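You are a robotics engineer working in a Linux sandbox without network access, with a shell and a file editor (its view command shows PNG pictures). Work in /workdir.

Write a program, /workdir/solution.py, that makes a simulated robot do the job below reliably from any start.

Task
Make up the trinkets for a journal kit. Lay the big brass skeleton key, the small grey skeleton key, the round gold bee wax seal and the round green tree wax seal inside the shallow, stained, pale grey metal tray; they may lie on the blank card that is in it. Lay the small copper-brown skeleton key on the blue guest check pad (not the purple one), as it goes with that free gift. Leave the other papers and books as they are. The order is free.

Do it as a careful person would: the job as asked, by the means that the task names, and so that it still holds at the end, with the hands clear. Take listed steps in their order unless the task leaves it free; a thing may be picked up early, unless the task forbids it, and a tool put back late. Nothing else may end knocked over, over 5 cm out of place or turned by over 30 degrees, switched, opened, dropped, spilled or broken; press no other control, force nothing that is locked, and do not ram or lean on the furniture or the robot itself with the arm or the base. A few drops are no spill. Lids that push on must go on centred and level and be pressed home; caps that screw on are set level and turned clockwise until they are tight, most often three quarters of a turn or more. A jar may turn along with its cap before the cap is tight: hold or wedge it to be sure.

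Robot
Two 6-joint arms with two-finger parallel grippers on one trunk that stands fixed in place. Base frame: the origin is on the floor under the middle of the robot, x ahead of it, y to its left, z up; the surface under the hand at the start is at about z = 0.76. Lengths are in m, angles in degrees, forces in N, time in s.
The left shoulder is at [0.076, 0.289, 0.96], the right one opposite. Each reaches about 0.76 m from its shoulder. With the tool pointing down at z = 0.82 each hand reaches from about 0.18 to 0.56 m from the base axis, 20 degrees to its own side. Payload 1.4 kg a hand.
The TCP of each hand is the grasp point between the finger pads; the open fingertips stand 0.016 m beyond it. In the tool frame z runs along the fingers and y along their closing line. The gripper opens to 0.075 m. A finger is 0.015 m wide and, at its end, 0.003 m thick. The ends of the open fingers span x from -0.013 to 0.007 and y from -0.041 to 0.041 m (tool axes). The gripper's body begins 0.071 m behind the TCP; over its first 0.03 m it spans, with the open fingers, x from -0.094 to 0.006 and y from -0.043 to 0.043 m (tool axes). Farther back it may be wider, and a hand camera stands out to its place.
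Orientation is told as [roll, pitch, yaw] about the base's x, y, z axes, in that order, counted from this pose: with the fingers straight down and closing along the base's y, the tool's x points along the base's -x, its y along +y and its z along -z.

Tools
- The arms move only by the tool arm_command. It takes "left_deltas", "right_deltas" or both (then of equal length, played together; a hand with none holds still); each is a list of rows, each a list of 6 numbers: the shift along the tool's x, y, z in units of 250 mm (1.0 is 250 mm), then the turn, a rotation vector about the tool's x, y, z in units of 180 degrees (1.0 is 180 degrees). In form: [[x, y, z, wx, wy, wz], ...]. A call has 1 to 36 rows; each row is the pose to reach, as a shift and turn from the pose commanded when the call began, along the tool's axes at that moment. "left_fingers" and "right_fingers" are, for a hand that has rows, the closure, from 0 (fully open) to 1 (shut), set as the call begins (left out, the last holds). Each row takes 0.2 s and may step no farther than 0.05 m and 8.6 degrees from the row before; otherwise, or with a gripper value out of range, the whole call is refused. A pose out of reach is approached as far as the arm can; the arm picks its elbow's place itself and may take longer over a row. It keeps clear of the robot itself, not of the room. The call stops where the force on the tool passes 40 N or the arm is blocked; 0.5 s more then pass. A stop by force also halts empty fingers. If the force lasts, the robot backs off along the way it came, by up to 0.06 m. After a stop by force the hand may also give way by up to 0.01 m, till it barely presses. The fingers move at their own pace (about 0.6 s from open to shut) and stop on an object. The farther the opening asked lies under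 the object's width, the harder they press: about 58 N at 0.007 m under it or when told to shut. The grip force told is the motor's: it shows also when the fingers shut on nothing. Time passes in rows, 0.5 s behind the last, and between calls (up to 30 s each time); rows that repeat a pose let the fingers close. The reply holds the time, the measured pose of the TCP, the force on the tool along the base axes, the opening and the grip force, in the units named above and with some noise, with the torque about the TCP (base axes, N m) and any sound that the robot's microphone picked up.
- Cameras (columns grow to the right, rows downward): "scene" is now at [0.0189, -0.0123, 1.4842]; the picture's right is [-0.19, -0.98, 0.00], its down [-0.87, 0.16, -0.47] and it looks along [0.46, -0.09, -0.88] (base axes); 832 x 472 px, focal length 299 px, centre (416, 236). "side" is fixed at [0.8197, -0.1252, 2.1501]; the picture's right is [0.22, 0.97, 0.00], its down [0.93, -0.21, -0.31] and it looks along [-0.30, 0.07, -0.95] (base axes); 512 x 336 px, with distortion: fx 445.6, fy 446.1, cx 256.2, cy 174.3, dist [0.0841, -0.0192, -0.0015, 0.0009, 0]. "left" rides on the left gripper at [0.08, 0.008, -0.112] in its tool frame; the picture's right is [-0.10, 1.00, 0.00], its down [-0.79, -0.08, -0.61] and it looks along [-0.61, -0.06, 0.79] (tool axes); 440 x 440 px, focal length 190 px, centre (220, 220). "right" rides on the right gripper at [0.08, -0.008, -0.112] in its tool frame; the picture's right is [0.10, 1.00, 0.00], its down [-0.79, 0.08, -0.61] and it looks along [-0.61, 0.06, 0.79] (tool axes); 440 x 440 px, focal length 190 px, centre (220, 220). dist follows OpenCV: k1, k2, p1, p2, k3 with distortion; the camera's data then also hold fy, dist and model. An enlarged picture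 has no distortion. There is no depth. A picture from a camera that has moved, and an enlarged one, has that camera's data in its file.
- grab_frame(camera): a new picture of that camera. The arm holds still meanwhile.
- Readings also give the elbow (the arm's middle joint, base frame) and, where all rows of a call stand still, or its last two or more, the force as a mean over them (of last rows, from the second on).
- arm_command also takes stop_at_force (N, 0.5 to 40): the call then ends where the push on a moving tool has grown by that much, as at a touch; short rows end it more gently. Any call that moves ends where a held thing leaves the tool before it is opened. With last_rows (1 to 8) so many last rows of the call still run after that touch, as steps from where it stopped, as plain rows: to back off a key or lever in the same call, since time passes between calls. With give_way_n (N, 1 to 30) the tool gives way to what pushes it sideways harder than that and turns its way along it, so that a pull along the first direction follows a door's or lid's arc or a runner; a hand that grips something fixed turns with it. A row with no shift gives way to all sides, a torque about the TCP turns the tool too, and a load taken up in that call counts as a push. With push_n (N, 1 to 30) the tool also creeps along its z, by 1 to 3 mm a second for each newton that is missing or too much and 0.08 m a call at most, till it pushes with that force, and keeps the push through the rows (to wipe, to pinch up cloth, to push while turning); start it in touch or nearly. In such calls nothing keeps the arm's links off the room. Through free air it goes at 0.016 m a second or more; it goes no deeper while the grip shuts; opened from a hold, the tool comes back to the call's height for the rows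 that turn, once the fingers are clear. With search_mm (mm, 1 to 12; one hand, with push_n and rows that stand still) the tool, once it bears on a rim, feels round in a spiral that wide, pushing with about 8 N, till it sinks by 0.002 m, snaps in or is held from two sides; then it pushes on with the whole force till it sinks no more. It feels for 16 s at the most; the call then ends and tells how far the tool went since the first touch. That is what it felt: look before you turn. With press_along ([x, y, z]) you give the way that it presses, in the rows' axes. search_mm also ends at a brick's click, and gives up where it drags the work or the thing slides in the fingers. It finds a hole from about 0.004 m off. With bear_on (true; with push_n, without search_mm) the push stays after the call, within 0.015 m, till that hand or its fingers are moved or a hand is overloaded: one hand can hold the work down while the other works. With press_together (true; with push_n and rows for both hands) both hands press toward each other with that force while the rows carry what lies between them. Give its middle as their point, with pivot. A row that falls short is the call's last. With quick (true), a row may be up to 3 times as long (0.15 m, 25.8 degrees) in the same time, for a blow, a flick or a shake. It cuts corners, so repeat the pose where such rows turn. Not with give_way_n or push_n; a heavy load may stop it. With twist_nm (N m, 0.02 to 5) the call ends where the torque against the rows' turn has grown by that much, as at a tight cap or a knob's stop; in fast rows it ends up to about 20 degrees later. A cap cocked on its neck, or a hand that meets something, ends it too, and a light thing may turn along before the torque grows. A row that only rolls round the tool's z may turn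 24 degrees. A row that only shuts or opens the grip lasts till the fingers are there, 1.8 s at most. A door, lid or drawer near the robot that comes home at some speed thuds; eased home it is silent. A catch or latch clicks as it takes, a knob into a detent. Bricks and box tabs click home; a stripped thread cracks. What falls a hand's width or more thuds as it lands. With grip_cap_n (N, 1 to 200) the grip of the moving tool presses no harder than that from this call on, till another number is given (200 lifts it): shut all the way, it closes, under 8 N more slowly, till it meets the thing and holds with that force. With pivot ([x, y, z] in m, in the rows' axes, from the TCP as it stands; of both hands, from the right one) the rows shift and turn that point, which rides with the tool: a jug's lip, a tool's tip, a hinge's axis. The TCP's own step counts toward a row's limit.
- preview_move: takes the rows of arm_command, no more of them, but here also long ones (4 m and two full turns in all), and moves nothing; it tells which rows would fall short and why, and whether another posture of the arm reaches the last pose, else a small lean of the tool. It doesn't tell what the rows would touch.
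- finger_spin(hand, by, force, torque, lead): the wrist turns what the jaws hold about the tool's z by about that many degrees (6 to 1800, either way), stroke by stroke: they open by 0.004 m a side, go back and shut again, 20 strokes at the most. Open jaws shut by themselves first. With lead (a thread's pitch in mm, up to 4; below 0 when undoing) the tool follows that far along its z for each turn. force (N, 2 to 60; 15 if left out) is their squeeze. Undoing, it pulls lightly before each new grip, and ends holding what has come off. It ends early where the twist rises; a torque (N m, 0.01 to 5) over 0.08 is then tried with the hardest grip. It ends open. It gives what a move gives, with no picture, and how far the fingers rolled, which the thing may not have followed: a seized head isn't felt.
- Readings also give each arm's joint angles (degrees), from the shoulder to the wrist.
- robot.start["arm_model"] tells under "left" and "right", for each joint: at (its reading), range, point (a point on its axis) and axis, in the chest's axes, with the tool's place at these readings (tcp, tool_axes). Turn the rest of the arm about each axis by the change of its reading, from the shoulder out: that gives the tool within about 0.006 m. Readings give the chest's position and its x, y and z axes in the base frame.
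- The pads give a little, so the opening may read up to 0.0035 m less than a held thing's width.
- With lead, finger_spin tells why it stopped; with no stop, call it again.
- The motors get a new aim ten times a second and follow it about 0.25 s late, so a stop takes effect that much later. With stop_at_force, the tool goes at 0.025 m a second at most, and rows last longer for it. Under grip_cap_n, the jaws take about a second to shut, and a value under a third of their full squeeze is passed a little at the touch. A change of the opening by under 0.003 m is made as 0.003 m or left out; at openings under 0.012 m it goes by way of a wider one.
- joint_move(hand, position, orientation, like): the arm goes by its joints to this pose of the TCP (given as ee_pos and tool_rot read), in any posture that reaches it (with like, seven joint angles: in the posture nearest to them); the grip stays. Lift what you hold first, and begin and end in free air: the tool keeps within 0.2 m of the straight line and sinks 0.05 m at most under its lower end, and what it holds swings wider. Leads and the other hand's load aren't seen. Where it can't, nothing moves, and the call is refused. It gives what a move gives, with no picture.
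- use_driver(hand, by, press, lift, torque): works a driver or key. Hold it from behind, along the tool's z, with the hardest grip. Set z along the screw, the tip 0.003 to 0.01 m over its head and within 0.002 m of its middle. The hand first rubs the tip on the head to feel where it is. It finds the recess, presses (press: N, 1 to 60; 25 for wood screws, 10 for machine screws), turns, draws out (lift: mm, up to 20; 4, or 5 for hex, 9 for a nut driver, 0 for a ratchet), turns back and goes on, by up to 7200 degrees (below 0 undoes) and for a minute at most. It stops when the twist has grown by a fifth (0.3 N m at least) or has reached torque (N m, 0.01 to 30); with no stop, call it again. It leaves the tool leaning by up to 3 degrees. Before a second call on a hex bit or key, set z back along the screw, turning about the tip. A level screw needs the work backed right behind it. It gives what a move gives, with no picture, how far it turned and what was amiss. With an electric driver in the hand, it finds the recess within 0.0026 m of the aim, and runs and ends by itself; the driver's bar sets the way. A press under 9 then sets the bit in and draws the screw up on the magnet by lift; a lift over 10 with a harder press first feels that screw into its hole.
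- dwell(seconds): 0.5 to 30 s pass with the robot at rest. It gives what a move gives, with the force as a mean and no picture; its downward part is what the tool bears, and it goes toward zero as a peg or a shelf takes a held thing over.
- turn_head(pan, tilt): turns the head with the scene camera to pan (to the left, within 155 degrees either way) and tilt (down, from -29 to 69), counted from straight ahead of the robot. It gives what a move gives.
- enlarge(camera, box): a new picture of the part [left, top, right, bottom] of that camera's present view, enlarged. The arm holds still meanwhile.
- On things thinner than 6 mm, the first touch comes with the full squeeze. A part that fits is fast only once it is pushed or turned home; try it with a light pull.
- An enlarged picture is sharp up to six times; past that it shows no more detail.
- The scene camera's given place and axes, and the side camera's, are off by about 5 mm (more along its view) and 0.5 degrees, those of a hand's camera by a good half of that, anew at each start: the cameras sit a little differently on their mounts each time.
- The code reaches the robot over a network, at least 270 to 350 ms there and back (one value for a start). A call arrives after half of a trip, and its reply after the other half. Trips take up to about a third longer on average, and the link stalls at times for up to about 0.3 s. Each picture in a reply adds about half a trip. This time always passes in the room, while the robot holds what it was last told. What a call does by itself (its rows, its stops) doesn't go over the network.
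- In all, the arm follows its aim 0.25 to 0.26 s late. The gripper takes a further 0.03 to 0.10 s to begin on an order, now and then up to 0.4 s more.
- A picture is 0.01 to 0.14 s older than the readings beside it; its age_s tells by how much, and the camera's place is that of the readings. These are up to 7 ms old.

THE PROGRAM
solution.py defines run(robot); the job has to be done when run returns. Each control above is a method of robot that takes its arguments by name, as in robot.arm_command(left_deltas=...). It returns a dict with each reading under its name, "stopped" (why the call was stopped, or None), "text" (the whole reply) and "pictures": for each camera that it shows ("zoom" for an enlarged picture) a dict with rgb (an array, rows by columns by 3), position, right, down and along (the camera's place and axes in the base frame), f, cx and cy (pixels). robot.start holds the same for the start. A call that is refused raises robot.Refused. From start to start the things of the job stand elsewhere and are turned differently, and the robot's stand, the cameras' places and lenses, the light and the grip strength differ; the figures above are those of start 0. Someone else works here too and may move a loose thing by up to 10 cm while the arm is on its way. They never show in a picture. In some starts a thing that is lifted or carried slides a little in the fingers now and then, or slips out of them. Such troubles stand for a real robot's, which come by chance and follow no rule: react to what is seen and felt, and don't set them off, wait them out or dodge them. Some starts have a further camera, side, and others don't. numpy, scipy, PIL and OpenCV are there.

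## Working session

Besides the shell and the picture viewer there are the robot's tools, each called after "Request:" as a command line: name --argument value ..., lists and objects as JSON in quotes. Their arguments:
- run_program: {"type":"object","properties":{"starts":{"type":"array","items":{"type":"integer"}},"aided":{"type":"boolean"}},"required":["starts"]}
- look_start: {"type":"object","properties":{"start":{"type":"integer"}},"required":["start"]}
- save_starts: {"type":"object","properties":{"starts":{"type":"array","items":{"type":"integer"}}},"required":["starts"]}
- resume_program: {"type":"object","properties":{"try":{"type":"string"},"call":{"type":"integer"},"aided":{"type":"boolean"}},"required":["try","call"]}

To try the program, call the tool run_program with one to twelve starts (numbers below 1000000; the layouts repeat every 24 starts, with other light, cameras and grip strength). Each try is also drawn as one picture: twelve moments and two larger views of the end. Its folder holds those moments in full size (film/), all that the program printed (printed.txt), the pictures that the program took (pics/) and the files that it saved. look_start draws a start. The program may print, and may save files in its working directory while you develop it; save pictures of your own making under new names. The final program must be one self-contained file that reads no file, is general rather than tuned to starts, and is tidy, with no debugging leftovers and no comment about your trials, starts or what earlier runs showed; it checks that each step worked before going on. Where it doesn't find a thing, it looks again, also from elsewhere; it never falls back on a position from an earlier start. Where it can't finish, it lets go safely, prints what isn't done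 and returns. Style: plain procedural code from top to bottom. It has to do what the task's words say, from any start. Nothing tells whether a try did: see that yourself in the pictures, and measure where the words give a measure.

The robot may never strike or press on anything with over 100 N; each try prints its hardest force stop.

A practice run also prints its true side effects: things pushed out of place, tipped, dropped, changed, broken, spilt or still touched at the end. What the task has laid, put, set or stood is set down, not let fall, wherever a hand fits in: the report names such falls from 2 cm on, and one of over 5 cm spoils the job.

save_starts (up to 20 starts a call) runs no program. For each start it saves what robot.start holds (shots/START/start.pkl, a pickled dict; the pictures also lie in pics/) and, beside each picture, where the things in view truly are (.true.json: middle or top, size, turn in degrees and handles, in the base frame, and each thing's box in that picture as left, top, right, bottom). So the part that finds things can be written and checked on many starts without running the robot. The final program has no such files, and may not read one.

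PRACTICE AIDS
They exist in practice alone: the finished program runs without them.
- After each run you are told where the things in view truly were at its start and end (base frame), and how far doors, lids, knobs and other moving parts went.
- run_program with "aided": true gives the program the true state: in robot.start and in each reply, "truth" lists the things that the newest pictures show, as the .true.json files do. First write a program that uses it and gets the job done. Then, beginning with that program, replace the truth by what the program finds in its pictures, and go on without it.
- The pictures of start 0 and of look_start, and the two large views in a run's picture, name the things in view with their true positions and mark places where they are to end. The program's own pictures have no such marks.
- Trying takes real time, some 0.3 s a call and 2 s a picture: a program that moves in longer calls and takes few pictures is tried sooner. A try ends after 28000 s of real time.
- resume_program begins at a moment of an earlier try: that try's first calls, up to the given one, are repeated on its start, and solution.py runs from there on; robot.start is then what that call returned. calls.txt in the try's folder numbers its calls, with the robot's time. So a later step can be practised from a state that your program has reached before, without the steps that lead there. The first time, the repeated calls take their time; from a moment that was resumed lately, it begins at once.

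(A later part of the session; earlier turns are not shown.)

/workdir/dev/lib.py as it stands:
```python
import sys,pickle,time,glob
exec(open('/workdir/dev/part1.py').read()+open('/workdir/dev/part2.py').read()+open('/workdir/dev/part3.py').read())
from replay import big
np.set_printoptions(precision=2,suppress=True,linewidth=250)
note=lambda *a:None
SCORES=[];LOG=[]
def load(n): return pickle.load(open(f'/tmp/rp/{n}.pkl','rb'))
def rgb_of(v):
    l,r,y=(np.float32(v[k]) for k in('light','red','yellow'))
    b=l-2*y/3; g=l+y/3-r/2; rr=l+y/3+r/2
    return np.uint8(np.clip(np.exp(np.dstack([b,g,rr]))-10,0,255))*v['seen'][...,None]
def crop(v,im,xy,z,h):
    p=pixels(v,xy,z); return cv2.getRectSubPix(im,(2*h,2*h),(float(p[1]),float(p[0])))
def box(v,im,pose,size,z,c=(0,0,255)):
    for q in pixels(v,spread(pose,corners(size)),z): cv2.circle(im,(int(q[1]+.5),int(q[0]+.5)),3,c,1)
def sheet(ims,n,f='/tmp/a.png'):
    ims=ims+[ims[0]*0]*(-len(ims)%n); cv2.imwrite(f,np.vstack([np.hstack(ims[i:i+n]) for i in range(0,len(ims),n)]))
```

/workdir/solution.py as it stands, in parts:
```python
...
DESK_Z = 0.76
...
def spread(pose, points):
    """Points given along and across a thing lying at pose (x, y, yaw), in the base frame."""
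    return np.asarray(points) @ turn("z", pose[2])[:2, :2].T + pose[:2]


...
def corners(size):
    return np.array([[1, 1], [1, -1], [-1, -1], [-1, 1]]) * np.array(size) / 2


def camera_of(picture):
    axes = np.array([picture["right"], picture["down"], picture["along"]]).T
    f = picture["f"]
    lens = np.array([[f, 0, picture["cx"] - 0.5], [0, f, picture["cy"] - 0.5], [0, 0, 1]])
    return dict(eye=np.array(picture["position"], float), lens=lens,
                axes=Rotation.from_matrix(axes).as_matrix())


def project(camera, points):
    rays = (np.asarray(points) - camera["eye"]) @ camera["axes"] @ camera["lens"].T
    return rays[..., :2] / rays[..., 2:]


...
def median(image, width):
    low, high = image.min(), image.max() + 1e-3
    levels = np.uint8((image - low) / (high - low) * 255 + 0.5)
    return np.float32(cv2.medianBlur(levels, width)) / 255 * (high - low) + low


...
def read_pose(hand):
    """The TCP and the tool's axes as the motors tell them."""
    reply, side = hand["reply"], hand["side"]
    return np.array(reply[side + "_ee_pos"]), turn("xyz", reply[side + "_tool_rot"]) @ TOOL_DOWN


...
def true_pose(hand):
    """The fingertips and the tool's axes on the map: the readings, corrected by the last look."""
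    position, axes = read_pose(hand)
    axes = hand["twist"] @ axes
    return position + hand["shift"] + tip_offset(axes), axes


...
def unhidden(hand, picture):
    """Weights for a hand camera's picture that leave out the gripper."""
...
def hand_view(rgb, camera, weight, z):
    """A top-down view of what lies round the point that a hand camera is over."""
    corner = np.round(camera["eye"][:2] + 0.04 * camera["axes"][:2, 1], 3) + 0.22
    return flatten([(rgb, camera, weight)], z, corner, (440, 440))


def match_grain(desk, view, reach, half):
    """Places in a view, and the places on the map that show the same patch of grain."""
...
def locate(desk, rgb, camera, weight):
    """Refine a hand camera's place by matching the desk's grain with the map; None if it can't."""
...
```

```bash
cd /workdir; cat dev/part2.py; cat dev/build.sh; cat runs/019_start12016/notes.txt; sed -n 60,130p runs/019_start12016/calls.txt
```

```text
# ---------------------------------------------------------------- where a hand truly is

def read_pose(hand):
    """The TCP and the tool's axes as the motors tell them."""
    reply, side = hand["reply"], hand["side"]
    return np.array(reply[side + "_ee_pos"]), turn("xyz", reply[side + "_tool_rot"]) @ TOOL_DOWN


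def gap(hand):
    return hand["reply"][hand["side"] + "_finger_gap"]


def tip_offset(axes):
    """From the TCP to the point midway between the lowest parts of the fingertips."""
    z, front, back, _ = FINGER[0]
    downhill = np.clip(-axes[2, 0] / 0.3, -1, 1)
    return axes @ [(front + back + downhill * (front - back)) / 2, 0, z]


def true_pose(hand):
    """The fingertips and the tool's axes on the map: the readings, corrected by the last look."""
    position, axes = read_pose(hand)
    axes = hand["twist"] @ axes
    return position + hand["shift"] + tip_offset(axes), axes


def calibrate(robot, hand):
    """Find how the camera sits on a wide open hand from the outline of its fingertips."""
    picture = robot.enlarge(camera=hand["side"], box=[140, 130, 300, 290])["pictures"]["zoom"]
    camera, (position, axes) = camera_of(picture), read_pose(hand)
    camera.update(eye=axes.T @ (camera["eye"] - position), axes=axes.T @ camera["axes"])
    light = blur(np.log(np.float32(picture["rgb"]).mean(2) + 10), 1.0)
    (z0, front, back0, thick0), (z1, _, back1, thick1) = FINGER[:2]
    outline = np.array([[front, thick1, z1], [front, thick0, z0], [front, 0, z0],
                        [back0, 0, z0], [back1, 0, z1]]) + [0, gap(hand) / 2, 0]

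    def contrast(offsets):
        total = 0.0
        for way in (1, -1):
            ends = project(camera, (outline * [1, way, 1])[:, None] - offsets)[..., ::-1]
            along = np.diff(ends, axis=0)
            outward = along[..., ::-1] * [way, -way] * 2 / np.linalg.norm(along, axis=-1, keepdims=True)
            points = np.linspace(ends[:-1], ends[1:], 12)
            step = sample(light, points + outward) - sample(light, points - outward)
            total += np.tanh(step / 0.8).mean((0, 1)) / 2
        return total

    offsets = np.mgrid[-12:12:0.6, -9:9:0.5, -12:16:2].reshape(3, -1).T * MM
    offset, score = polish(lambda offset: contrast(offset)[0], offsets[contrast(offsets).argmax()], unit=MM)
    hand["mount"] = dict(eye=camera["eye"] + offset * (score > 0.3), axes=camera["axes"])
    note("cal", hand["side"], offset * 1000, round(score, 2))  # DEV


def unhidden(hand, picture):
    """Weights for a hand camera's picture that leave out the gripper."""
    camera = dict(hand["mount"], lens=camera_of(picture)["lens"])
    weight = np.pad(np.full(np.array(picture["rgb"].shape[:2]) - 2, 2, np.float32), 1)
    for way in (1, -1):
        for pair in zip(FINGER, FINGER[1:]):
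            block = [[x, way * (gap(hand) / 2 + y), z] for z, front, back, thick in pair
                     for x in (front, back) for y in (0, thick)]
            cv2.fillConvexPoly(weight, cv2.convexHull(np.int32(project(camera, block) + 0.5)), 0)
    weight[int(project(camera, [0.0, 0.0, -0.04])[1]):] = 0
    return cv2.erode(weight, np.ones((7, 7), np.uint8))


def grain(view, covered=False):
    """The wood grain in a view at even contrast, and where bare desk shows."""
    light = view["light"]

    def mean(image, sigma, where):
        return blur(image * where, sigma) / (blur(np.float32(where), sigma) + 1e-4)

    seen = view["seen"]
    edges = np.uint8((np.abs(mean(light, 1, seen) - mean(light, 5, seen)) > 0.15) & seen)
    bare = seen & ~np.bool_(cv2.dilate(edges, np.ones((9, 9), np.uint8)) | covered)
    detail = mean(light, 1, bare) - mean(light, 5, bare)
    return np.clip(detail / np.sqrt(mean(detail ** 2, 8, bare) + 1e-5), -2.5, 2.5) * bare, bare


def hand_view(rgb, camera, weight, z):
    """A top-down view of what lies round the point that a hand camera is over."""
    corner = np.round(camera["eye"][:2] + 0.04 * camera["axes"][:2, 1], 3) + 0.22
    return flatten([(rgb, camera, weight)], z, corner, (440, 440))


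def match_grain(desk, view, reach, half):
    """Places in a view, and the places on the map that show the same patch of grain."""
    texture, bare = grain(view)
    offset = np.int32(np.round((MAP_CORNER - view["corner"]) / MM))
    pairs = []
    for cell in np.mgrid[half:bare.shape[0] - half:16, half:bare.shape[1] - half:16].reshape(2, -1).T:
        patch = tuple(slice(c - half, c + half + 1) for c in cell)
        area = tuple(slice(max(c - half - reach, 0), max(c + half + reach + 1, 0)) for c in cell + offset)
        if bare[patch].mean() < 0.7 or desk["bare"][area].shape != (2 * (half + reach) + 1,) * 2 \
                or desk["bare"][area].mean() < 0.5:
            continue
        scores = cv2.matchTemplate(desk["grain"][area], texture[patch], cv2.TM_CCOEFF_NORMED)
        row, col = np.unravel_index(scores.argmax(), scores.shape)
        if scores[row, col] > 0.4 and 0 < min(row, col) and max(row, col) < 2 * reach:
            before, peak, after = np.array([scores[row - 1:row + 2, col], scores[row, col - 1:col + 2]]).T
            found = cell + [row, col] - reach + (before - after) / (2 * (before - 2 * peak + after) - 1e-9)
            pairs.append(view["corner"] - np.array([cell, found]) * MM)
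    return np.reshape(pairs, (-1, 2, 2)).transpose(1, 0, 2)


def locate(desk, rgb, camera, weight):
    """Refine a hand camera's place by matching the desk's grain with the map; None if it can't."""
    for reach, half, tolerance in ((30, 22, 3.0), (8, 18, 1.5), (3, 16, 1.0)):
        shown, mapped = match_grain(desk, hand_view(rgb, camera, weight, DESK_Z), reach, half)
        if len(shown) < 12:
            return None
        _, agree = cv2.findHomography(shown / MM, mapped / MM, cv2.RANSAC, tolerance, maxIters=5000)
        if agree is None or agree.sum() < 12:
            return None
        shown, mapped = (np.insert(p[agree.ravel() > 0], 2, DESK_Z, axis=1) for p in (shown, mapped))
        spin, shift = cv2.solvePnPRefineLM(mapped, project(camera, shown), camera["lens"], None,
                                           cv2.Rodrigues(camera["axes"].T)[0],
                                           -camera["axes"].T @ camera["eye"][:, None])
        axes = cv2.Rodrigues(spin)[0].T
        camera = dict(camera, axes=axes, eye=-axes @ shift.ravel())
    camera["n"] = (len(shown), len(agree), round(float((project(camera, mapped) - project(camera, mapped)).std()), 2))  # DEV
    return camera


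def look(robot, hand, desk, z):
    """Correct a hand's pose from its camera, and return its top-down view of the level z."""
    picture = robot.grab_frame(camera=hand["side"])["pictures"][hand["side"]]
    rgb, weight, mount = picture["rgb"], unhidden(hand, picture), hand["mount"]
    position, axes = read_pose(hand)

    def camera_at(twist, shift):
        return dict(camera_of(picture), eye=position + shift + twist @ axes @ mount["eye"],
                    axes=twist @ axes @ mount["axes"])

    for yaw in (0, 3.5, -3.5):
        camera = locate(desk, rgb, camera_at(turn("z", yaw) @ hand["twist"], hand["shift"]), weight)
        if camera is not None:
            twist = camera["axes"] @ mount["axes"].T @ axes.T
            shift = camera["eye"] - twist @ axes @ mount["eye"] - position
            if angle_of(twist) < 9 and np.linalg.norm(shift) < 0.04:
                hand.update(twist=twist, shift=shift)
                note("  look", yaw, camera["n"], Rotation.from_matrix(twist).as_rotvec(degrees=True), shift * 1000)  # DEV
                break
    else:  # DEV
        note("  look FAILED")  # DEV
    return hand_view(rgb, camera_at(hand["twist"], hand["shift"]), weight, z)


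def angle_of(rotation):
    return np.degrees(Rotation.from_matrix(rotation).magnitude())
#!/bin/bash
# build.sh dev [extra python lines] | final
cd /workdir/dev
if [ "$1" = final ]; then cat part1.py part2.py part3.py | grep -v '# DEV$' > ../solution.py
else (cat part1.py part2.py part3.py devtail.py; echo "PROBE = False"; echo "$2") > ../solution.py; fi
python -c "import ast;ast.parse(open('/workdir/solution.py').read())"; wc -l ../solution.py
[3] cal left [-2.8  0.8  6.6] 0.87
[6] cal right [ 0.5  0.7 -3.3] 0.79
[11] goal pad 0.49 True True
[11] survey missing [] done []
[11] == brass key 0 [448.1 355.5  89.4]
[13]  grasp {'yaw': 0.0, 'along': -0.003, 'pitch': 0.0, 'opening': 0.032, 'room': 0.054}
[16]   look 0 (185, 199, 0.0) [ 2.  -3.5 -1. ] [-4.6 16.2  5.7]
[16]   tilted brass key 0.0
[16]   rimless brass key
[16]   tilted brass key 0.0
[16]   not seen
[22] survey missing [] done []
[22] == brass key 1 [490.3 403.4  84.5]
[24]  grasp {'yaw': 180.0, 'along': -0.003, 'pitch': 0.0, 'opening': 0.032, 'room': 0.091}
[27]   look 0 (157, 162, 0.0) [ 0.8 -3.8 -0.7] [-1.6 16.2  7.3]
[27]   off 6.7 1.6 h 55.4
[29]   look 0 (120, 130, 0.0) [ 1.1 -3.6 -0.7] [-1.9 17.4  6.1]
[29]   off 2.5 0.6 h 18.3
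[30]   down lost 6.2 at [1.  0.7 3.2] F [-0.5  0.2  3.5]
[31]   down lost 3.8 at [1.  0.8 3. ] F [-2.2  0.7  5.2]
[32]   shut 0.0072 59.3
[34]   lifted 0.0072 [494.3 400.9 797.7]
[35]  spot [12. 18.] 180 roll 0 swing 100
[37]   look 0 (92, 99, 0.0) [-1.2 -3.6 -0.8] [-13.7   1.9  -1. ]
[37]   off [ -4.9 -14.3   5. ] 3.0 0.0072
[39]   down lost 6.0 at [ 0.6 -2.1  3. ] F [-0.1 -0.3  2.8]
[40]   down lost 3.9 at [ 0.5 -2.1  2.9] F [ 1.8 -1.6  5.9]
[45]   ease 1.5 [-1.4  1.5  2.8]
[53] survey missing [] done ['bras']
[53] == bee seal 0 [318.2 316.    0. ]
[55]  grasp {'yaw': 0.0, 'along': 0.0, 'pitch': 0.0, 'opening': 0.054, 'room': 0.035}
[58]   look 0 (258, 263, 0.0) [ 1.3 -4.  -1. ] [-4.8 14.6  3.3]
[58]   off 14.8 2.5 h 55.0
[60]   look 0 (169, 176, 0.0) [ 1.3 -4.2 -0.8] [-5.3 17.   2.8]
[60]   off 5.5 0.3 h 22.1
[62]   look 0 (160, 168, 0.0) [ 1.3 -4.  -0.8] [-5.1 16.4  2.4]
[62]   off 1.0 0.4 h 21.1
[63]   down lost 5.8 at [ 2.2 -0.2  2.8] F [-1.3  1.   6.7]
[64]   down lost 3.9 at [ 2.2 -0.3  2.7] F [-1.9 -0.1 10.2]
[65]   shut 0.0306 59.1
[67]   lifted 0.0306 [322.5 316.  795.9]
[68]  spot [-12. -36.] -5 roll 0 swing 0
[70]   look 0 (79, 82, 0.0) [-1.2 -3.2 -0.7] [-16.2   2.8  -3.7]
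[70]   off [ -3.2 -19.4   7.1] 4.1 0.0302
[72]   STOPPED stopped in row 2 (left hand): the force on the tool changed by as much as was asked; the commanded pose now lies on the row's line, as far along as the tool got
[72]   down lost 16.5 at [-7.8  2.8 13.5] F [-3.   4.9 -0.9]
[73]   down lost 0.6 at [-7.5  2.2 10.1] F [ 1.3 -1.6  0.1]
[74]   down lost 3.0 at [-6.4  1.4  9.1] F [ 0.4 -1.9  0.1]
[75]   down lost 1.2 at [-7.   2.   6.3] F [ 0.6 -0.4  0.5]
[76]   down lost 3.0 at [-6.1  0.5  5.3] F [-0.8  0.3  1.3]
[77]   down lost 1.2 at [-5.8  0.2  2.5] F [-0.8  0.5  1.7]
[78]   down lost 3.5 at [-5.9  0.1  2. ] F [-2.7  2.9  2.3]
[80]   ease 1.7 [0.  0.4 2.9]
[89] survey missing [] done ['bras', 'bee ']
[89] == tree seal 0 [322.9 232.1   0. ]
[91]  grasp {'yaw': 345.0, 'along': 0.0, 'pitch': 0.0, 'opening': 0.054, 'room': 0.097}
[94]   look 0 (259, 267, 0.0) [ 0.4 -4.2 -0.8] [-6.  10.9  2.9]
[94]   off 12.4 1.8 h 55.6
[96]   look 0 (171, 177, 0.0) [ 0.4 -4.3 -0.7] [-6.  11.5  2.2]
[96]   off 2.6 0.3 h 20.2
[97]   down lost 6.0 at [0.8 0.4 3. ] F [-0.4  1.4  6.1]
[98]   down lost 4.0 at [0.7 0.4 3. ] F [-0.4  1.8  8.4]
[99]   shut 0.0302 59.0
[101]   lifted 0.0302 [325.2 230.9 796.8]
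[102]  spot [ 54. -42.] 55 roll 0 swing 60
[104]   look FAILED
[104]   goal not there
[106]   down lost 7.1 at [ 3.2 -1.3  4.1] F [ 0.5 -0.2  2.1]
[107]   down lost 3.5 at [ 3.2 -1.4  3.6] F [-0.3  0.   4.7]
[110]   ease 1.9 [-2.9  1.1  3.2]
[118] goal tray 0.47 False False
[118] survey missing [] done ['bras', 'bee ']
[118] == tree seal 1 [321.7 225.8   0. ]
[120]  grasp {'yaw': 330.0, 'along': 0.0, 'pitch': 0.0, 'opening': 0.054, 'room': 0.089}
[123]   look 0 (182, 189, 0.0) [ 0.3 -4.1 -0.7] [-6.3  9.6  2.6]
[123]   off 2.8 0.4 h 50.4
[125]   look 0 (147, 150, 0.0) [ 0.2 -4.  -0.8] [-6.5  9.3  2.6]
[125]   off 1.7 0.6 h 21.5
[126]   down lost 6.2 at [-0.1 -1.6  3.2] F [-0.4 -1.7  7.3]
[127]   down lost 4.0 at [-0.1 -1.6  3.2] F [-0.5 -1.2  9.4]
[128]   shut 0.0302 59.0
[130]   lifted 0.0302 [324.7 226.  796. ]
[131]  spot [ 36. -42.] 27 roll 0 swing 40
[133]   look 0 (91, 99, 0.0) [-1.  -3.3 -0.8] [-11.9   3.5  -0.5]
[133]   off [-1.6 -6.2  4.8] 2.0 0.0302
[135]   down lost 5.9 at [ 1.2 -3.6  2.9] F [ 0.2 -0.5  3.9]
[136]   down lost 3.9 at [ 1.1 -3.6  2.8] F [ 0.2 -1.2  4.8]
[140]   ease 5.4 [ 0.2 -0.   6.7]
[149] survey missing [] done ['bras', 'bee ', 'tree']
[149] == grey key 0 [ 442.2 -225.6  328.3]
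[151]  grasp {'yaw': 0.0, 'along': -0.002, 'pitch': 0.0, 'opening': 0.027, 'room': 0.063}
[154]   look 0 (214, 242, 0.0) [ 0.2 -0.2  4.1] [-12.3   5.6   2.7]
[154]   off 9.4 4.8 h 54.6
[156]   look 0 (165, 175, 0.0) [ 0.2 -0.4  4.5] [-12.8   8.4   2.6]
[156]   off 7.5 0.9 h 20.4
[158]   look 0 (168, 179, 0.0) [ 0.2 -0.5  4.4] [-12.9   8.3   2.7]
[158]   off 0.9 0.2 h 21.4
[159]   down lost 4.6 at [ 4.9 -0.4  1.6] F [ 0.1 -0.3  2.7]
[160]   shut 0.0032 58.8
[162]   lifted 0.0032 [ 447.  -224.4  796.6]
[163]  spot [60. 66.] -5 roll 0 swing 40
[165]   look 0 (136, 141, 0.0) [-0.5 -0.7  4.3] [-4.4  5.8 -0.7]
[165]   off [14.  -2.8  5.8] 1.2 0.0032
[167]   down lost 6.1 at [0.6 0.9 3.1] F [-0.6 -1.7  2. ]
[168]   down lost 3.8 at [0.5 1.2 2.9] F [-1.7 -2.7  3.2]
[171]   ease 1.5 [0.4 0.7 2.7]
[180] survey missing [] done ['bras', 'bee ', 'tree', 'grey']
[180] == copper key 0 [ 289.6 -238.    49. ]
[182]  grasp {'yaw': 0.0, 'along': -0.001, 'pitch': 0.0, 'opening': 0.026, 'room': 0.063}
[185]   look 0 (156, 163, 0.0) [ 0.5 -0.7  4.4] [-8.7  9.2  1.1]
[185]   off 6.3 0.9 h 52.0
[187]   look 0 (121, 132, 0.0) [ 0.6 -0.4  4.6] [-8.5 10.3  1.5]
[187]   off 2.9 0.7 h 22.0
[188]   down lost 4.4 at [1.2 1.8 1.4] F [-1.6  1.6  6.5]
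[189]   shut 0.0025 59.1
[191]   lifted 0.0025 [ 293.3 -237.6  796.5]
[192]  spot [23.  -0.5] 176 roll 24 swing -90
[194]   look 0 (46, 66, 0.0) [-2.4 -1.6  3.2] [-13.4   7.4   0.9]
[194]   off [-2.3 -1.9  6.1] 3.8 0.0025
[196]   down lost 7.1 at [0.3 0.9 4.1] F [-4.4 -0.1  2.3]
[197]   down lost 3.7 at [ 0.9 -0.2  3.8] F [ 1.2 -0.6  3.7]
[204]   ease 0.4 [-1.9 -0.1  4.6]
[212] survey missing [] done ['bras', 'bee ', 'tree', 'grey', 'copp']
[212] low scores [(11, 'pad', 0.49), (16, 'brass key', 0.0), (16, 'brass key', 0.0), (118, 'tray', 0.47), (154, 'grey key', 0.73)]
60 114.3 s arm_command
61 114.7 s grab_frame
62 117.3 s arm_command
63 118.5 s arm_command
64 119.9 s arm_command
65 121.5 s arm_command
66 122.9 s arm_command
67 125.8 s preview_move
68 130.4 s arm_command
69 130.7 s grab_frame
70 132.8 s arm_command
71 134.1 s arm_command
72 135.3 s arm_command
73 136.5 s arm_command
74 137.7 s arm_command
75 138.9 s arm_command
76 140.1 s arm_command
77 141.3 s arm_command
78 142.6 s arm_command
79 143.8 s arm_command
80 145.0 s arm_command
81 146.8 s arm_command
82 148.0 s arm_command
83 151.2 s arm_command
84 153.8 s arm_command
85 155.1 s turn_head
86 155.4 s grab_frame
87 155.9 s enlarge
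88 156.3 s enlarge
89 161.2 s arm_command
90 161.8 s preview_move
91 165.2 s arm_command
92 166.4 s arm_command
93 166.7 s grab_frame
94 168.6 s arm_command
95 168.9 s grab_frame
96 171.6 s arm_command
97 172.8 s arm_command
98 173.9 s arm_command
99 175.6 s arm_command
100 176.9 s arm_command
101 179.7 s preview_move
102 183.5 s arm_command
103 183.8 s grab_frame
104 188.2 s arm_command
105 191.0 s arm_command
106 192.2 s arm_command
107 193.4 s arm_command
108 194.7 s arm_command
109 195.8 s arm_command
110 197.1 s arm_command
111 198.9 s arm_command
112 200.7 s arm_command
113 203.3 s arm_command
114 204.6 s turn_head
115 204.9 s grab_frame
116 205.4 s enlarge
117 205.8 s enlarge
118 212.6 s arm_command
119 213.1 s preview_move
120 216.9 s arm_command
121 218.1 s arm_command
122 218.4 s grab_frame
123 220.1 s arm_command
124 220.4 s grab_frame
125 222.8 s arm_command
126 224.0 s arm_command
127 225.4 s arm_command
128 227.0 s arm_command
129 228.4 s arm_command
130 231.3 s preview_move
```

```bash
cd /workdir/runs/019_start12016; ls pics | grep png | tr '\n' ' '; python -c "
from PIL import Image
ims=[Image.open('film/'+n) for n in ['06_148s.png','07_184s.png','08_217s.png']]
print([i.size for i in ims])
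w=sum(i.size[0] for i in ims);h=ims[0].size[1]
o=Image.new('RGB',(w,h));x=0
for i in ims: o.paste(i,(x,0));x+=i.size[0]
o.save('/tmp/a.png')
"; cat /workdir/dev/maps.py
```

```text
000_left.png 000_right.png 000_scene.png 000_side.png 002_zoom.png 006_zoom.png 010_scene.png 011_zoom.png 012_zoom.png 019_left.png 024_scene.png 025_zoom.png 026_zoom.png 033_left.png 035_left.png 046_left.png 063_scene.png 064_zoom.png 065_zoom.png 072_left.png 074_left.png 076_left.png 086_left.png 106_scene.png 107_zoom.png 108_zoom.png 114_left.png 116_left.png 126_left.png 140_scene.png 141_zoom.png 142_zoom.png 148_left.png 150_left.png 159_left.png 175_scene.png 176_zoom.png 177_zoom.png 182_right.png 185_right.png 187_right.png 195_right.png 209_scene.png 210_zoom.png 211_zoom.png 216_right.png 219_right.png 226_right.png 243_scene.png 244_zoom.png 245_zoom.png [(640, 400), (640, 400), (640, 400)]
"""maps.py last run... | all run : top-down head maps rebuilt from a run's pictures"""
from lib import *
import json,os
def surveys(run):
    fs=sorted(glob.glob(f'/workdir/runs/{run}/pics/*.png'),key=lambda f:int(os.path.basename(f).split('_')[0]));out=[];cur=None
    for f in fs:
        n,k=os.path.basename(f)[:-4].split('_')
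        if k=='scene' and int(n)>0: cur=[];out.append((int(n),cur))
        elif k=='zoom' and cur is not None: cur.append(f)
        else: cur=None
    return out
def build(fs):
    sh=[]
    for f in fs:
        p=json.load(open(f[:-4]+'.json'));p['rgb']=cv2.imread(f)[...,::-1];sh.append(head_shot(p))
    return flatten(sh,DESK_Z)
if __name__=='__main__':
    ims=[]
    for run in sys.argv[2:]:
        S=surveys(run)
        for n,fs in (S[-1:] if sys.argv[1]=='last' else S):
            im=rgb_of(build(fs))
            im=im[60:612,480:1080] if sys.argv[1]=='last' else cv2.resize(im[60:612,230:1130],None,fx=.42,fy=.42,interpolation=cv2.INTER_AREA)
            if sys.argv[1]=='last': im=cv2.resize(im,None,fx=.8,fy=.8,interpolation=cv2.INTER_AREA)
            im=im.copy();cv2.putText(im,f'{run} {n}',(4,14),0,.5,(0,255,255),1);ims.append(im)
    sheet(ims,3 if sys.argv[1]=='last' else 4)
```

View /tmp/a.png

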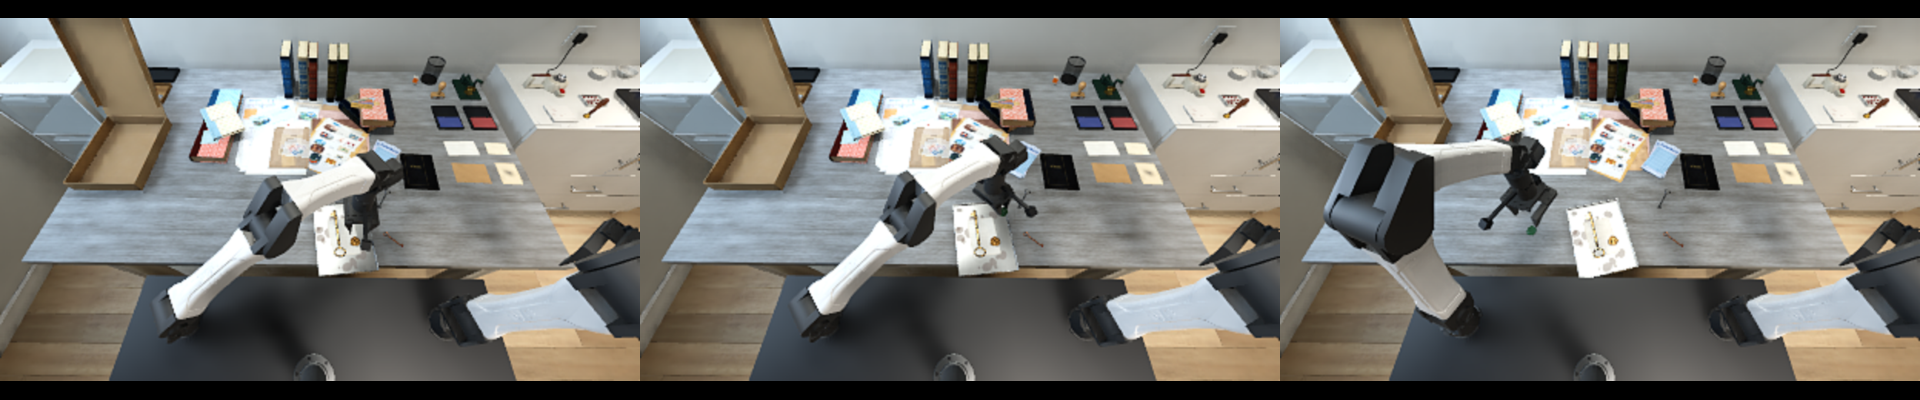

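```bash
cd /workdir/runs/019_start12016; cat /workdir/dev/devtail.py; python -c "
from PIL import Image
ims=[Image.open('film/'+n).crop((270,130,430,290)).resize((640,640),Image.BICUBIC) for n in ['06_148s.png','07_184s.png','08_217s.png']]
w=sum(i.size[0] for i in ims);h=ims[0].size[1]
o=Image.new('RGB',(w,h));x=0
for i in ims: o.paste(i,(x,0));x+=i.size[0]
o.save('/tmp/a.png')
"
python - <<'E'
import pickle,numpy as np
L=pickle.load(open('log.pkl','rb'))
print(type(L),len(L))
for i in range(98,114):
    e=L[i]
    print(i,type(e), (e[0] if isinstance(e,(tuple,list)) else list(e.keys())))
    r=e[2] if isinstance(e,(tuple,list)) else e
    if isinstance(r,dict):
        print('   ',{k:r.get(k) for k in ['time_s','left_ee_pos','left_tool_rot','left_force','left_finger_gap','stopped','left_joint angles']})
E
```

```text
import pickle, traceback, time
np.set_printoptions(precision=1, suppress=True, linewidth=200)
NOTES = []
LOG = []
SCORES = []
def note(*a):
    NOTES.append(f"[{len(LOG)}] " + " ".join(str(x) for x in a))
class Spy:
    def __init__(s, r):
        s.r = r; s.start = r.start; s.Refused = r.Refused; LOG.append(("start", {}, dict(r.start)))
    def __getattr__(s, n):
        def f(**k):
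            out = getattr(s.r, n)(**k); LOG.append((n, k, dict(out))); return out
        return f
_run = run
def run(robot):
    t = time.process_time()
    try:
        _run(Spy(robot))
    except Exception:
        note(traceback.format_exc()); print(traceback.format_exc()[-600:])
    print("calls", len(LOG), "cpu", round(time.process_time() - t), "attempts", sum(" == " in n for n in NOTES))
    note("low scores", [x for x in SCORES if x[2] < (0.9 if "seal" in x[1] else 0.74 if "key" in x[1] else 0.85)])
    open("notes.txt", "w").write("\n".join(NOTES) + "\n")
    pickle.dump(LOG, open("log.pkl", "wb"))
<class 'list'> 212
98 <class 'tuple'> arm_command
    {'time_s': 173.9, 'left_ee_pos': [0.3314, 0.2205, 0.7768], 'left_tool_rot': [-1.2, 3.8, -14.6], 'left_force': [-1.5, 0.5, 8.2], 'left_finger_gap': 0.0302, 'stopped': None, 'left_joint angles': [15.5, 31.5, 0.0, 115.1, 37.2, 88.7, 0.9]}
99 <class 'tuple'> arm_command
    {'time_s': 175.6, 'left_ee_pos': [0.3242, 0.2227, 0.7934], 'left_tool_rot': [-1.2, 5.5, -14.6], 'left_force': [0.3, 0.7, -2.5], 'left_finger_gap': 0.0302, 'stopped': None, 'left_joint angles': [15.4, 29.2, 0.0, 114.6, 41.7, 88.7, 0.9]}
100 <class 'tuple'> arm_command
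    {'time_s': 176.9, 'left_ee_pos': [0.3326, 0.219, 0.8106], 'left_tool_rot': [-1.4, 3.5, -14.7], 'left_force': [1.2, 0.8, -1.2], 'left_finger_gap': 0.0302, 'stopped': None, 'left_joint angles': [15.6, 26.7, 0.0, 113.0, 43.7, 88.6, 0.9]}
101 <class 'tuple'> preview_move
    {'time_s': None, 'left_ee_pos': None, 'left_tool_rot': None, 'left_force': None, 'left_finger_gap': None, 'stopped': None, 'left_joint angles': None}
102 <class 'tuple'> arm_command
    {'time_s': 183.5, 'left_ee_pos': [0.3679, -0.1209, 0.8086], 'left_tool_rot': [3.3, 2.9, 45.9], 'left_force': [2.8, -3.0, -0.5], 'left_finger_gap': 0.0302, 'stopped': None, 'left_joint angles': [48.0, 78.5, 0.0, 17.5, 87.0, 86.9, 93.8]}
103 <class 'tuple'> grab_frame
    {'time_s': None, 'left_ee_pos': None, 'left_tool_rot': None, 'left_force': None, 'left_finger_gap': None, 'stopped': None, 'left_joint angles': None}
104 <class 'tuple'> arm_command
    {'time_s': 188.2, 'left_ee_pos': [0.3306, 0.216, 0.8126], 'left_tool_rot': [-2.5, 3.9, -13.8], 'left_force': [2.5, -0.7, -1.0], 'left_finger_gap': 0.0299, 'stopped': None, 'left_joint angles': [15.5, 26.6, 0.0, 112.8, 44.5, 87.4, 1.6]}
105 <class 'tuple'> arm_command
    {'time_s': 191.0, 'left_ee_pos': [0.3338, 0.2147, 0.7779], 'left_tool_rot': [-2.5, 2.8, -13.8], 'left_force': [0.5, -0.2, 2.1], 'left_finger_gap': 0.0299, 'stopped': None, 'left_joint angles': [15.5, 31.1, 0.0, 115.2, 36.5, 87.4, 1.7]}
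106 <class 'tuple'> arm_command
    {'time_s': 192.2, 'left_ee_pos': [0.3338, 0.2146, 0.7774], 'left_tool_rot': [-2.5, 2.9, -13.8], 'left_force': [-0.3, 0.0, 4.7], 'left_finger_gap': 0.0299, 'stopped': None, 'left_joint angles': [15.5, 31.2, 0.0, 115.2, 36.4, 87.4, 1.7]}
107 <class 'tuple'> arm_command
    {'time_s': 193.4, 'left_ee_pos': [0.3324, 0.2144, 0.7776], 'left_tool_rot': [-2.5, 3.2, -13.9], 'left_force': [-1.1, 0.9, -0.6], 'left_finger_gap': 0.0299, 'stopped': None, 'left_joint angles': [15.6, 31.2, 0.0, 115.2, 36.7, 87.4, 1.7]}
108 <class 'tuple'> arm_command
    {'time_s': 194.7, 'left_ee_pos': [0.3315, 0.2154, 0.7778], 'left_tool_rot': [-2.6, 3.2, -13.8], 'left_force': [1.9, -1.3, -1.5], 'left_finger_gap': 0.0299, 'stopped': None, 'left_joint angles': [15.5, 31.0, 0.0, 115.5, 36.7, 87.4, 1.7]}
109 <class 'tuple'> arm_command
    {'time_s': 195.8, 'left_ee_pos': [0.3309, 0.2157, 0.7806], 'left_tool_rot': [-2.5, 3.7, -13.8], 'left_force': [1.8, -0.8, -1.8], 'left_finger_gap': 0.0299, 'stopped': None, 'left_joint angles': [15.5, 30.8, 0.0, 115.1, 37.7, 87.4, 1.7]}
110 <class 'tuple'> arm_command
    {'time_s': 197.1, 'left_ee_pos': [0.3311, 0.2156, 0.7809], 'left_tool_rot': [-2.5, 3.6, -14.0], 'left_force': [0.1, 0.1, -1.0], 'left_finger_gap': 0.045, 'stopped': None, 'left_joint angles': [15.5, 30.8, 0.0, 115.0, 37.7, 87.4, 1.5]}
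111 <class 'tuple'> arm_command
    {'time_s': 198.9, 'left_ee_pos': [0.332, 0.2155, 0.8259], 'left_tool_rot': [-2.5, 3.5, -14.0], 'left_force': [0.7, 0.2, -2.1], 'left_finger_gap': 0.045, 'stopped': None, 'left_joint angles': [15.5, 24.8, 0.0, 111.7, 46.9, 87.4, 1.5]}
112 <class 'tuple'> arm_command
    {'time_s': 200.7, 'left_ee_pos': [0.3286, 0.2888, 0.9243], 'left_tool_rot': [-0.6, 4.4, 0.6], 'left_force': [-1.6, 0.0, -2.2], 'left_finger_gap': 0.0749, 'stopped': None, 'left_joint angles': [1.6, 14.2, 0.0, 102.3, 67.9, 89.3, 2.2]}
113 <class 'tuple'> arm_command
    {'time_s': 203.3, 'left_ee_pos': [0.1484, 0.5384, 0.9971], 'left_tool_rot': [2.5, 1.5, 61.0], 'left_force': [-1.2, -3.7, -1.7], 'left_finger_gap': 0.0749, 'stopped': None, 'left_joint angles': [-66.9, 6.8, 0.0, 93.8, 80.6, 92.7, -5.8]}
```

View /tmp/a.png

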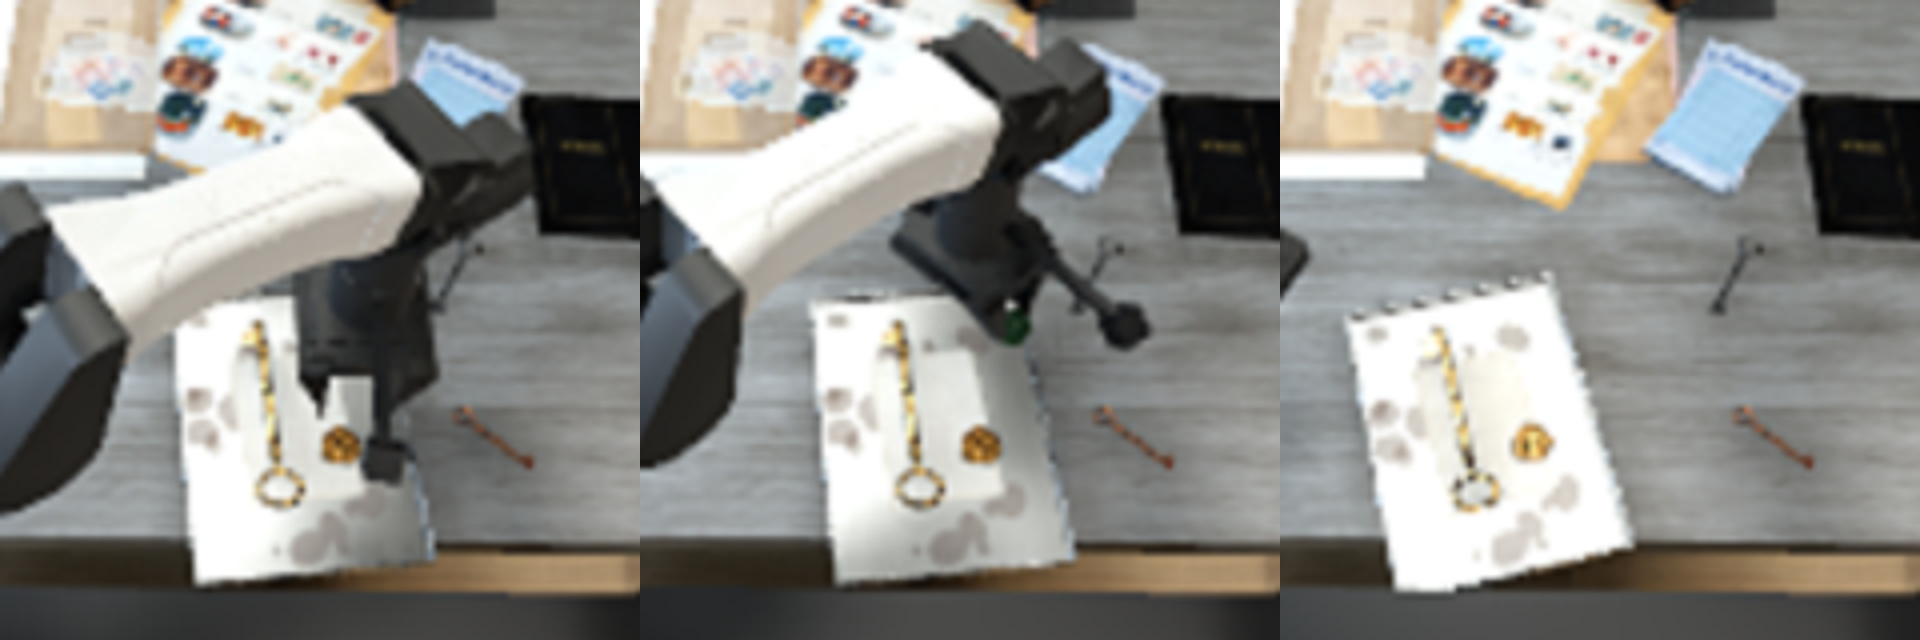

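```bash
cd /workdir/dev; cat lib.py; cat replay.py | head -60; python - <<'E'
import pickle,numpy as np
L=pickle.load(open('/workdir/runs/019_start12016/log.pkl','rb'))
for i in (102,104):
    print(i, L[i][2]['text'][:900]); print(np.round(np.array(L[i][1]['left_deltas'])*[250,250,250,180,180,180],1))
E
```

```text
import sys,pickle,time,glob
exec(open('/workdir/dev/part1.py').read()+open('/workdir/dev/part2.py').read()+open('/workdir/dev/part3.py').read())
from replay import big
np.set_printoptions(precision=2,suppress=True,linewidth=250)
note=lambda *a:None
SCORES=[];LOG=[]
def load(n): return pickle.load(open(f'/tmp/rp/{n}.pkl','rb'))
def rgb_of(v):
    l,r,y=(np.float32(v[k]) for k in('light','red','yellow'))
    b=l-2*y/3; g=l+y/3-r/2; rr=l+y/3+r/2
    return np.uint8(np.clip(np.exp(np.dstack([b,g,rr]))-10,0,255))*v['seen'][...,None]
def crop(v,im,xy,z,h):
    p=pixels(v,xy,z); return cv2.getRectSubPix(im,(2*h,2*h),(float(p[1]),float(p[0])))
def box(v,im,pose,size,z,c=(0,0,255)):
    for q in pixels(v,spread(pose,corners(size)),z): cv2.circle(im,(int(q[1]+.5),int(q[0]+.5)),3,c,1)
def sheet(ims,n,f='/tmp/a.png'):
    ims=ims+[ims[0]*0]*(-len(ims)%n); cv2.imwrite(f,np.vstack([np.hstack(ims[i:i+n]) for i in range(0,len(ims),n)]))
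"""Replay a run's log through its own solution.py and keep the inputs of the vision steps."""
import sys,pickle,os,numpy as np
def small(v): return {k:(np.float16(x) if k in('light','red','yellow') else x) for k,x in v.items()}
def big(v): return {k:(np.float32(x) if k in('light','red','yellow') else x) for k,x in v.items()}
def replay(run):
    L=pickle.load(open(f'{run}/log.pkl','rb')); G={}; exec(open(f'{run}/solution.py').read(),G); out=[]; ids={}
    class R:
        start=L[0][2]; Refused=RuntimeError; i=0
        def __getattr__(s,n):
            def f(**k):
                R.i+=1; assert L[R.i][0]==n,(R.i,n,L[R.i][0]); return L[R.i][2]
            return f
    def hook(n):
        g=G[n]
        def f(view,*a,**k):
            import copy; aa=copy.deepcopy((a,k)); r=g(view,*a,**k)
            if ids.get('v') is not view: ids['v']=view; ids['s']=small(view)
            out.append(dict(fn=n,i=R.i+1,view=ids['s'],a=aa[0],k=aa[1],r=copy.deepcopy(r))); return r
        G[n]=f
    for n in('find_goal','find_thing','goal_shift'):
        if n in G: hook(n)
    try: G['_run'](G['Spy'](R()))
    except AssertionError as e: print('diverged',e)
    os.makedirs('/tmp/rp',exist_ok=True); pickle.dump(out,open(f'/tmp/rp/{os.path.basename(run)}.pkl','wb'))
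if __name__=='__main__':
    for r in sys.argv[1:]: replay(r.rstrip('/'))
102 time_s: 183.5
left_ee_pos: [0.3679, -0.1209, 0.8086]
left_tool_rot: [3.3, 2.9, 45.9]
left_force: [2.8, -3.0, -0.5]
left_ft_torque: [0.06, 0.03, -0.04]
left_finger_gap: 0.0302
left_finger_force: 58.7
left_joint angles: [48.0, 78.5, 0.0, 17.5, 87.0, 86.9, 93.8]
left_elbow: [0.2469, 0.093, 1.0121]
right_ee_pos: [0.1411, -0.5525, 0.9974]
right_tool_rot: [0.3, -0.6, -59.8]
right_force: [-0.4, 0.1, 0.3]
right_ft_torque: [-0.01, 0.0, -0.02]
right_finger_gap: 0.0749
right_finger_force: 0.1
right_joint angles: [-70.6, 7.6, 0.0, 92.5, 79.5, 89.6, -10.8]
right_elbow: [0.0781, -0.352, 1.222]
left joints allow a turn about the tool's z of: [0.0, -20.0]
chest position: [0.0, -0.0001, 0.96]
chest axes: [[1.0, 0.0, 0.0], [0.0, 1.0, 0.0], [0.0, 0.0, 1.0]]
head pan, tilt: [0.0, 60.0]
[[-8.500e+00 -2.300e+01  2.000e-01 -0.000e+00 -1.000e-01 -4.300e+00]
 [-1.700e+01 -4.610e+01  4.000e-01 -1.000e-01 -2.000e-01 -8.600e+00]
 [-2.550e+01 -6.910e+01  6.000e-01 -1.000e-01 -2.000e-01 -1.290e+01]
 [-3.400e+01 -9.210e+01  9.000e-01 -2.000e-01 -2.000e-01 -1.730e+01]
 [-4.260e+01 -1.152e+02  1.100e+00 -2.000e-01 -3.000e-01 -2.160e+01]
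 [-5.110e+01 -1.382e+02  1.300e+00 -2.000e-01 -2.000e-01 -2.590e+01]
 [-5.960e+01 -1.612e+02  1.500e+00 -3.000e-01 -2.000e-01 -3.020e+01]
 [-6.810e+01 -1.842e+02  1.700e+00 -3.000e-01 -2.000e-01 -3.450e+01]
 [-7.660e+01 -2.073e+02  1.900e+00 -3.000e-01 -1.000e-01 -3.880e+01]
 [-8.510e+01 -2.303e+02  2.100e+00 -3.000e-01 -0.000e+00 -4.320e+01]
 [-9.360e+01 -2.533e+02  2.300e+00 -3.000e-01  1.000e-01 -4.750e+01]
 [-1.021e+02 -2.764e+02  2.600e+00 -3.000e-01  2.000e-01 -5.180e+01]
 [-1.106e+02 -2.994e+02  2.800e+00 -2.000e-01  4.000e-01 -5.610e+01]
 [-1.191e+02 -3.224e+02  3.000e+00 -2.000e-01  5.000e-01 -6.040e+01]
 [-1.191e+02 -3.224e+02  3.000e+00 -2.000e-01  5.000e-01 -6.040e+01]]
104 time_s: 188.2
left_ee_pos: [0.3306, 0.216, 0.8126]
left_tool_rot: [-2.5, 3.9, -13.8]
left_force: [2.5, -0.7, -1.0]
left_ft_torque: [-0.07, 0.04, 0.03]
left_finger_gap: 0.0299
left_finger_force: 58.5
left_joint angles: [15.5, 26.6, 0.0, 112.8, 44.5, 87.4, 1.6]
left_elbow: [0.1929, 0.263, 1.1961]
right_ee_pos: [0.1412, -0.5525, 0.9974]
right_tool_rot: [0.3, -0.6, -59.8]
right_force: [0.0, 1.1, 0.9]
right_ft_torque: [0.03, 0.01, -0.01]
right_finger_gap: 0.0749
right_finger_force: 0.0
right_joint angles: [-70.6, 7.6, 0.0, 92.5, 79.5, 89.6, -10.8]
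right_elbow: [0.0781, -0.352, 1.222]
left joints allow a turn about the tool's z of: [120.0, -120.0]
chest position: [0.0, -0.0001, 0.96]
chest axes: [[1.0, 0.0, 0.0], [0.0, 1.0, 0.0], [0.0, 0.0, 1.0]]
head pan, tilt: [0.0, 60.0]
[[-1.570e+01  1.890e+01 -3.000e-01  1.000e-01 -1.000e-01  4.300e+00]
 [-3.130e+01  3.780e+01 -6.000e-01  2.000e-01 -3.000e-01  8.600e+00]
 [-4.700e+01  5.670e+01 -9.000e-01  2.000e-01 -4.000e-01  1.290e+01]
 [-6.260e+01  7.560e+01 -1.200e+00  3.000e-01 -4.000e-01  1.720e+01]
 [-7.830e+01  9.450e+01 -1.500e+00  4.000e-01 -5.000e-01  2.150e+01]
 [-9.400e+01  1.134e+02 -1.800e+00  4.000e-01 -5.000e-01  2.580e+01]
 [-1.096e+02  1.323e+02 -2.100e+00  5.000e-01 -5.000e-01  3.000e+01]
 [-1.253e+02  1.512e+02 -2.400e+00  5.000e-01 -5.000e-01  3.430e+01]
 [-1.409e+02  1.701e+02 -2.700e+00  6.000e-01 -5.000e-01  3.860e+01]
 [-1.566e+02  1.890e+02 -3.000e+00  6.000e-01 -4.000e-01  4.290e+01]
 [-1.723e+02  2.079e+02 -3.300e+00  7.000e-01 -3.000e-01  4.720e+01]
 [-1.879e+02  2.268e+02 -3.600e+00  7.000e-01 -2.000e-01  5.150e+01]
 [-2.036e+02  2.457e+02 -3.900e+00  7.000e-01 -1.000e-01  5.580e+01]
 [-2.192e+02  2.645e+02 -4.200e+00  7.000e-01  1.000e-01  6.010e+01]
 [-2.192e+02  2.645e+02 -4.200e+00  7.000e-01  1.000e-01  6.010e+01]]
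```

View /workdir/runs/019_start12016/pics/126_left.png

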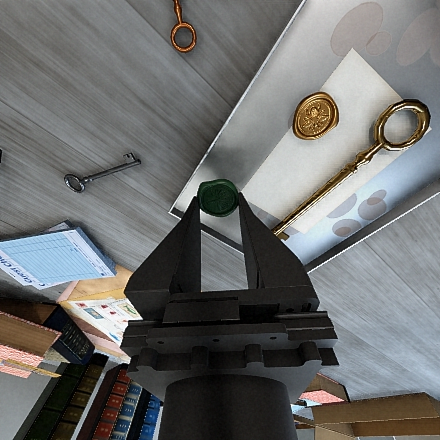

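```bash
cd /workdir/dev; cat > t20.py <<'E'
from lib import *
import copy
run='/workdir/runs/019_start12016'
L=pickle.load(open(f'{run}/log.pkl','rb')); G={}; exec(open(f'{run}/solution.py').read(),G)
class Stop(Exception): pass
class R:
    start=L[0][2]; Refused=RuntimeError; i=0
    def __getattr__(s,n):
        def f(**k):
            R.i+=1; assert L[R.i][0]==n; return L[R.i][2]
        return f
ol=G['look']; keep={}
def lk(robot,hand,desk,z):
    if R.i+1 in (69,103,132): keep[R.i+1]=(copy.deepcopy(hand),copy.deepcopy(desk),L[R.i+1][2]['pictures']['left'])
    if R.i+1==132: raise Stop
    return ol(robot,hand,desk,z)
G['look']=lk
try: G['_run'](G['Spy'](R()))
except Stop: pass
pickle.dump(keep,open('/tmp/k12016.pkl','wb'))
E
python t20.py; cat > t21.py <<'E'
from lib import *
keep=pickle.load(open('/tmp/k12016.pkl','rb'))
hand,desk,pic=keep[103]
print({k:v*[1000,1000,1] for k,v in desk['poses'].items()})
P=desk['poses']
position,axes=read_pose(hand); mount=hand['mount']
cam=dict(camera_of(pic), eye=position+hand['shift']+hand['twist']@axes@mount['eye'], axes=hand['twist']@axes@mount['axes'])
tc=spread(P['tray'],corners((0.24,0.18)))
print(tc)
fr=tc[np.argmax(tc[:,0]-tc[:,1])]; fl=tc[np.argmax(tc[:,0]+tc[:,1])]
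pts=np.array([[*fr,.774],[*spread(P['copper key'],[.4*.073,0]),.762],[*spread(P['grey key'],[.4*.088,0]),.763],[*spread(P['grey key'],[-.044,0]),.763],[*P['bee seal'][:2],.767],[*spread(P['brass key'],[.4*.161,0]),.768]])
px=np.array([[169,212],[183,37],[74,183],[141,160],[315,116],[401,125]],float)
print(project(cam,pts)-px)
spin,shift=cv2.solvePnPRefineLM(pts,px,cam['lens'],None,cv2.Rodrigues(cam['axes'].T)[0],-cam['axes'].T@cam['eye'][:,None])
ax=cv2.Rodrigues(spin)[0].T; c2=dict(cam,axes=ax,eye=-ax@shift.ravel())
print(project(c2,pts)-px)
print('before',true_pose(hand)[0]*1000,Rotation.from_matrix(hand['twist']).as_rotvec(degrees=True),hand['shift']*1000)
twist=c2['axes']@mount['axes'].T@axes.T; sh=c2['eye']-twist@axes@mount['eye']-position
hand.update(twist=twist,shift=sh)
print('after',true_pose(hand)[0]*1000,Rotation.from_matrix(twist).as_rotvec(degrees=True),sh*1000)
w=unhidden(hand,pic)
for c in (cam,c2):
    for reach,half,tol in ((30,22,3.),(8,18,1.5)):
        s,m=match_grain(desk,hand_view(pic['rgb'],c,w,DESK_Z),reach,half); print(reach,len(s), np.median(m-s,axis=0)*1000 if len(s) else None)
    r=locate(desk,pic['rgb'],c,w); print(None if r is None else (r['eye'],r['n']))
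sheet([rgb_of(hand_view(pic['rgb'],c,w,DESK_Z)) for c in (cam,c2)],2)
E
python t21.py
```

```text
{'tray': array([302.93, -75.65,   5.23]), 'pad': array([ 619.52, -240.04,  143.21]), 'brass key': array([311.93, -57.83, 185.25]), 'bee seal': array([ 283.17, -113.18,    0.  ]), 'tree seal': array([322.82, 232.5 ,   0.  ]), 'grey key': array([ 442.24, -225.68,  328.22]), 'copper key': array([ 289.64, -238.04,   49.01])}
[[ 0.41  0.02]
 [ 0.43 -0.15]
 [ 0.19 -0.18]
 [ 0.18  0.  ]]
[[-36.22   0.3 ]
 [-56.14 -38.35]
 [-53.88  -0.66]
 [-47.1   -6.75]
 [-27.26 -16.62]
 [-25.41 -18.26]]
[[-1.24  0.67]
 [ 0.34 -0.92]
 [ 1.69  0.09]
 [-1.06  0.29]
 [ 1.06  1.07]
 [-0.91 -0.78]]
before [ 360.76 -110.4   794.78] [ 0.4  -4.28 -0.75] [-5.97 11.47  2.19]
after [ 366.74 -135.6   807.88] [-3.87 -6.58 -0.99] [ -0.92 -12.87  15.22]
30 16 [ -0.59 -13.51]
8 10 [-0.92  3.38]
None
30 92 [-0.35  0.23]
8 101 [-0.38  0.29]
(array([ 0.3 , -0.18,  0.93]), (87, 105, 0.0))
```

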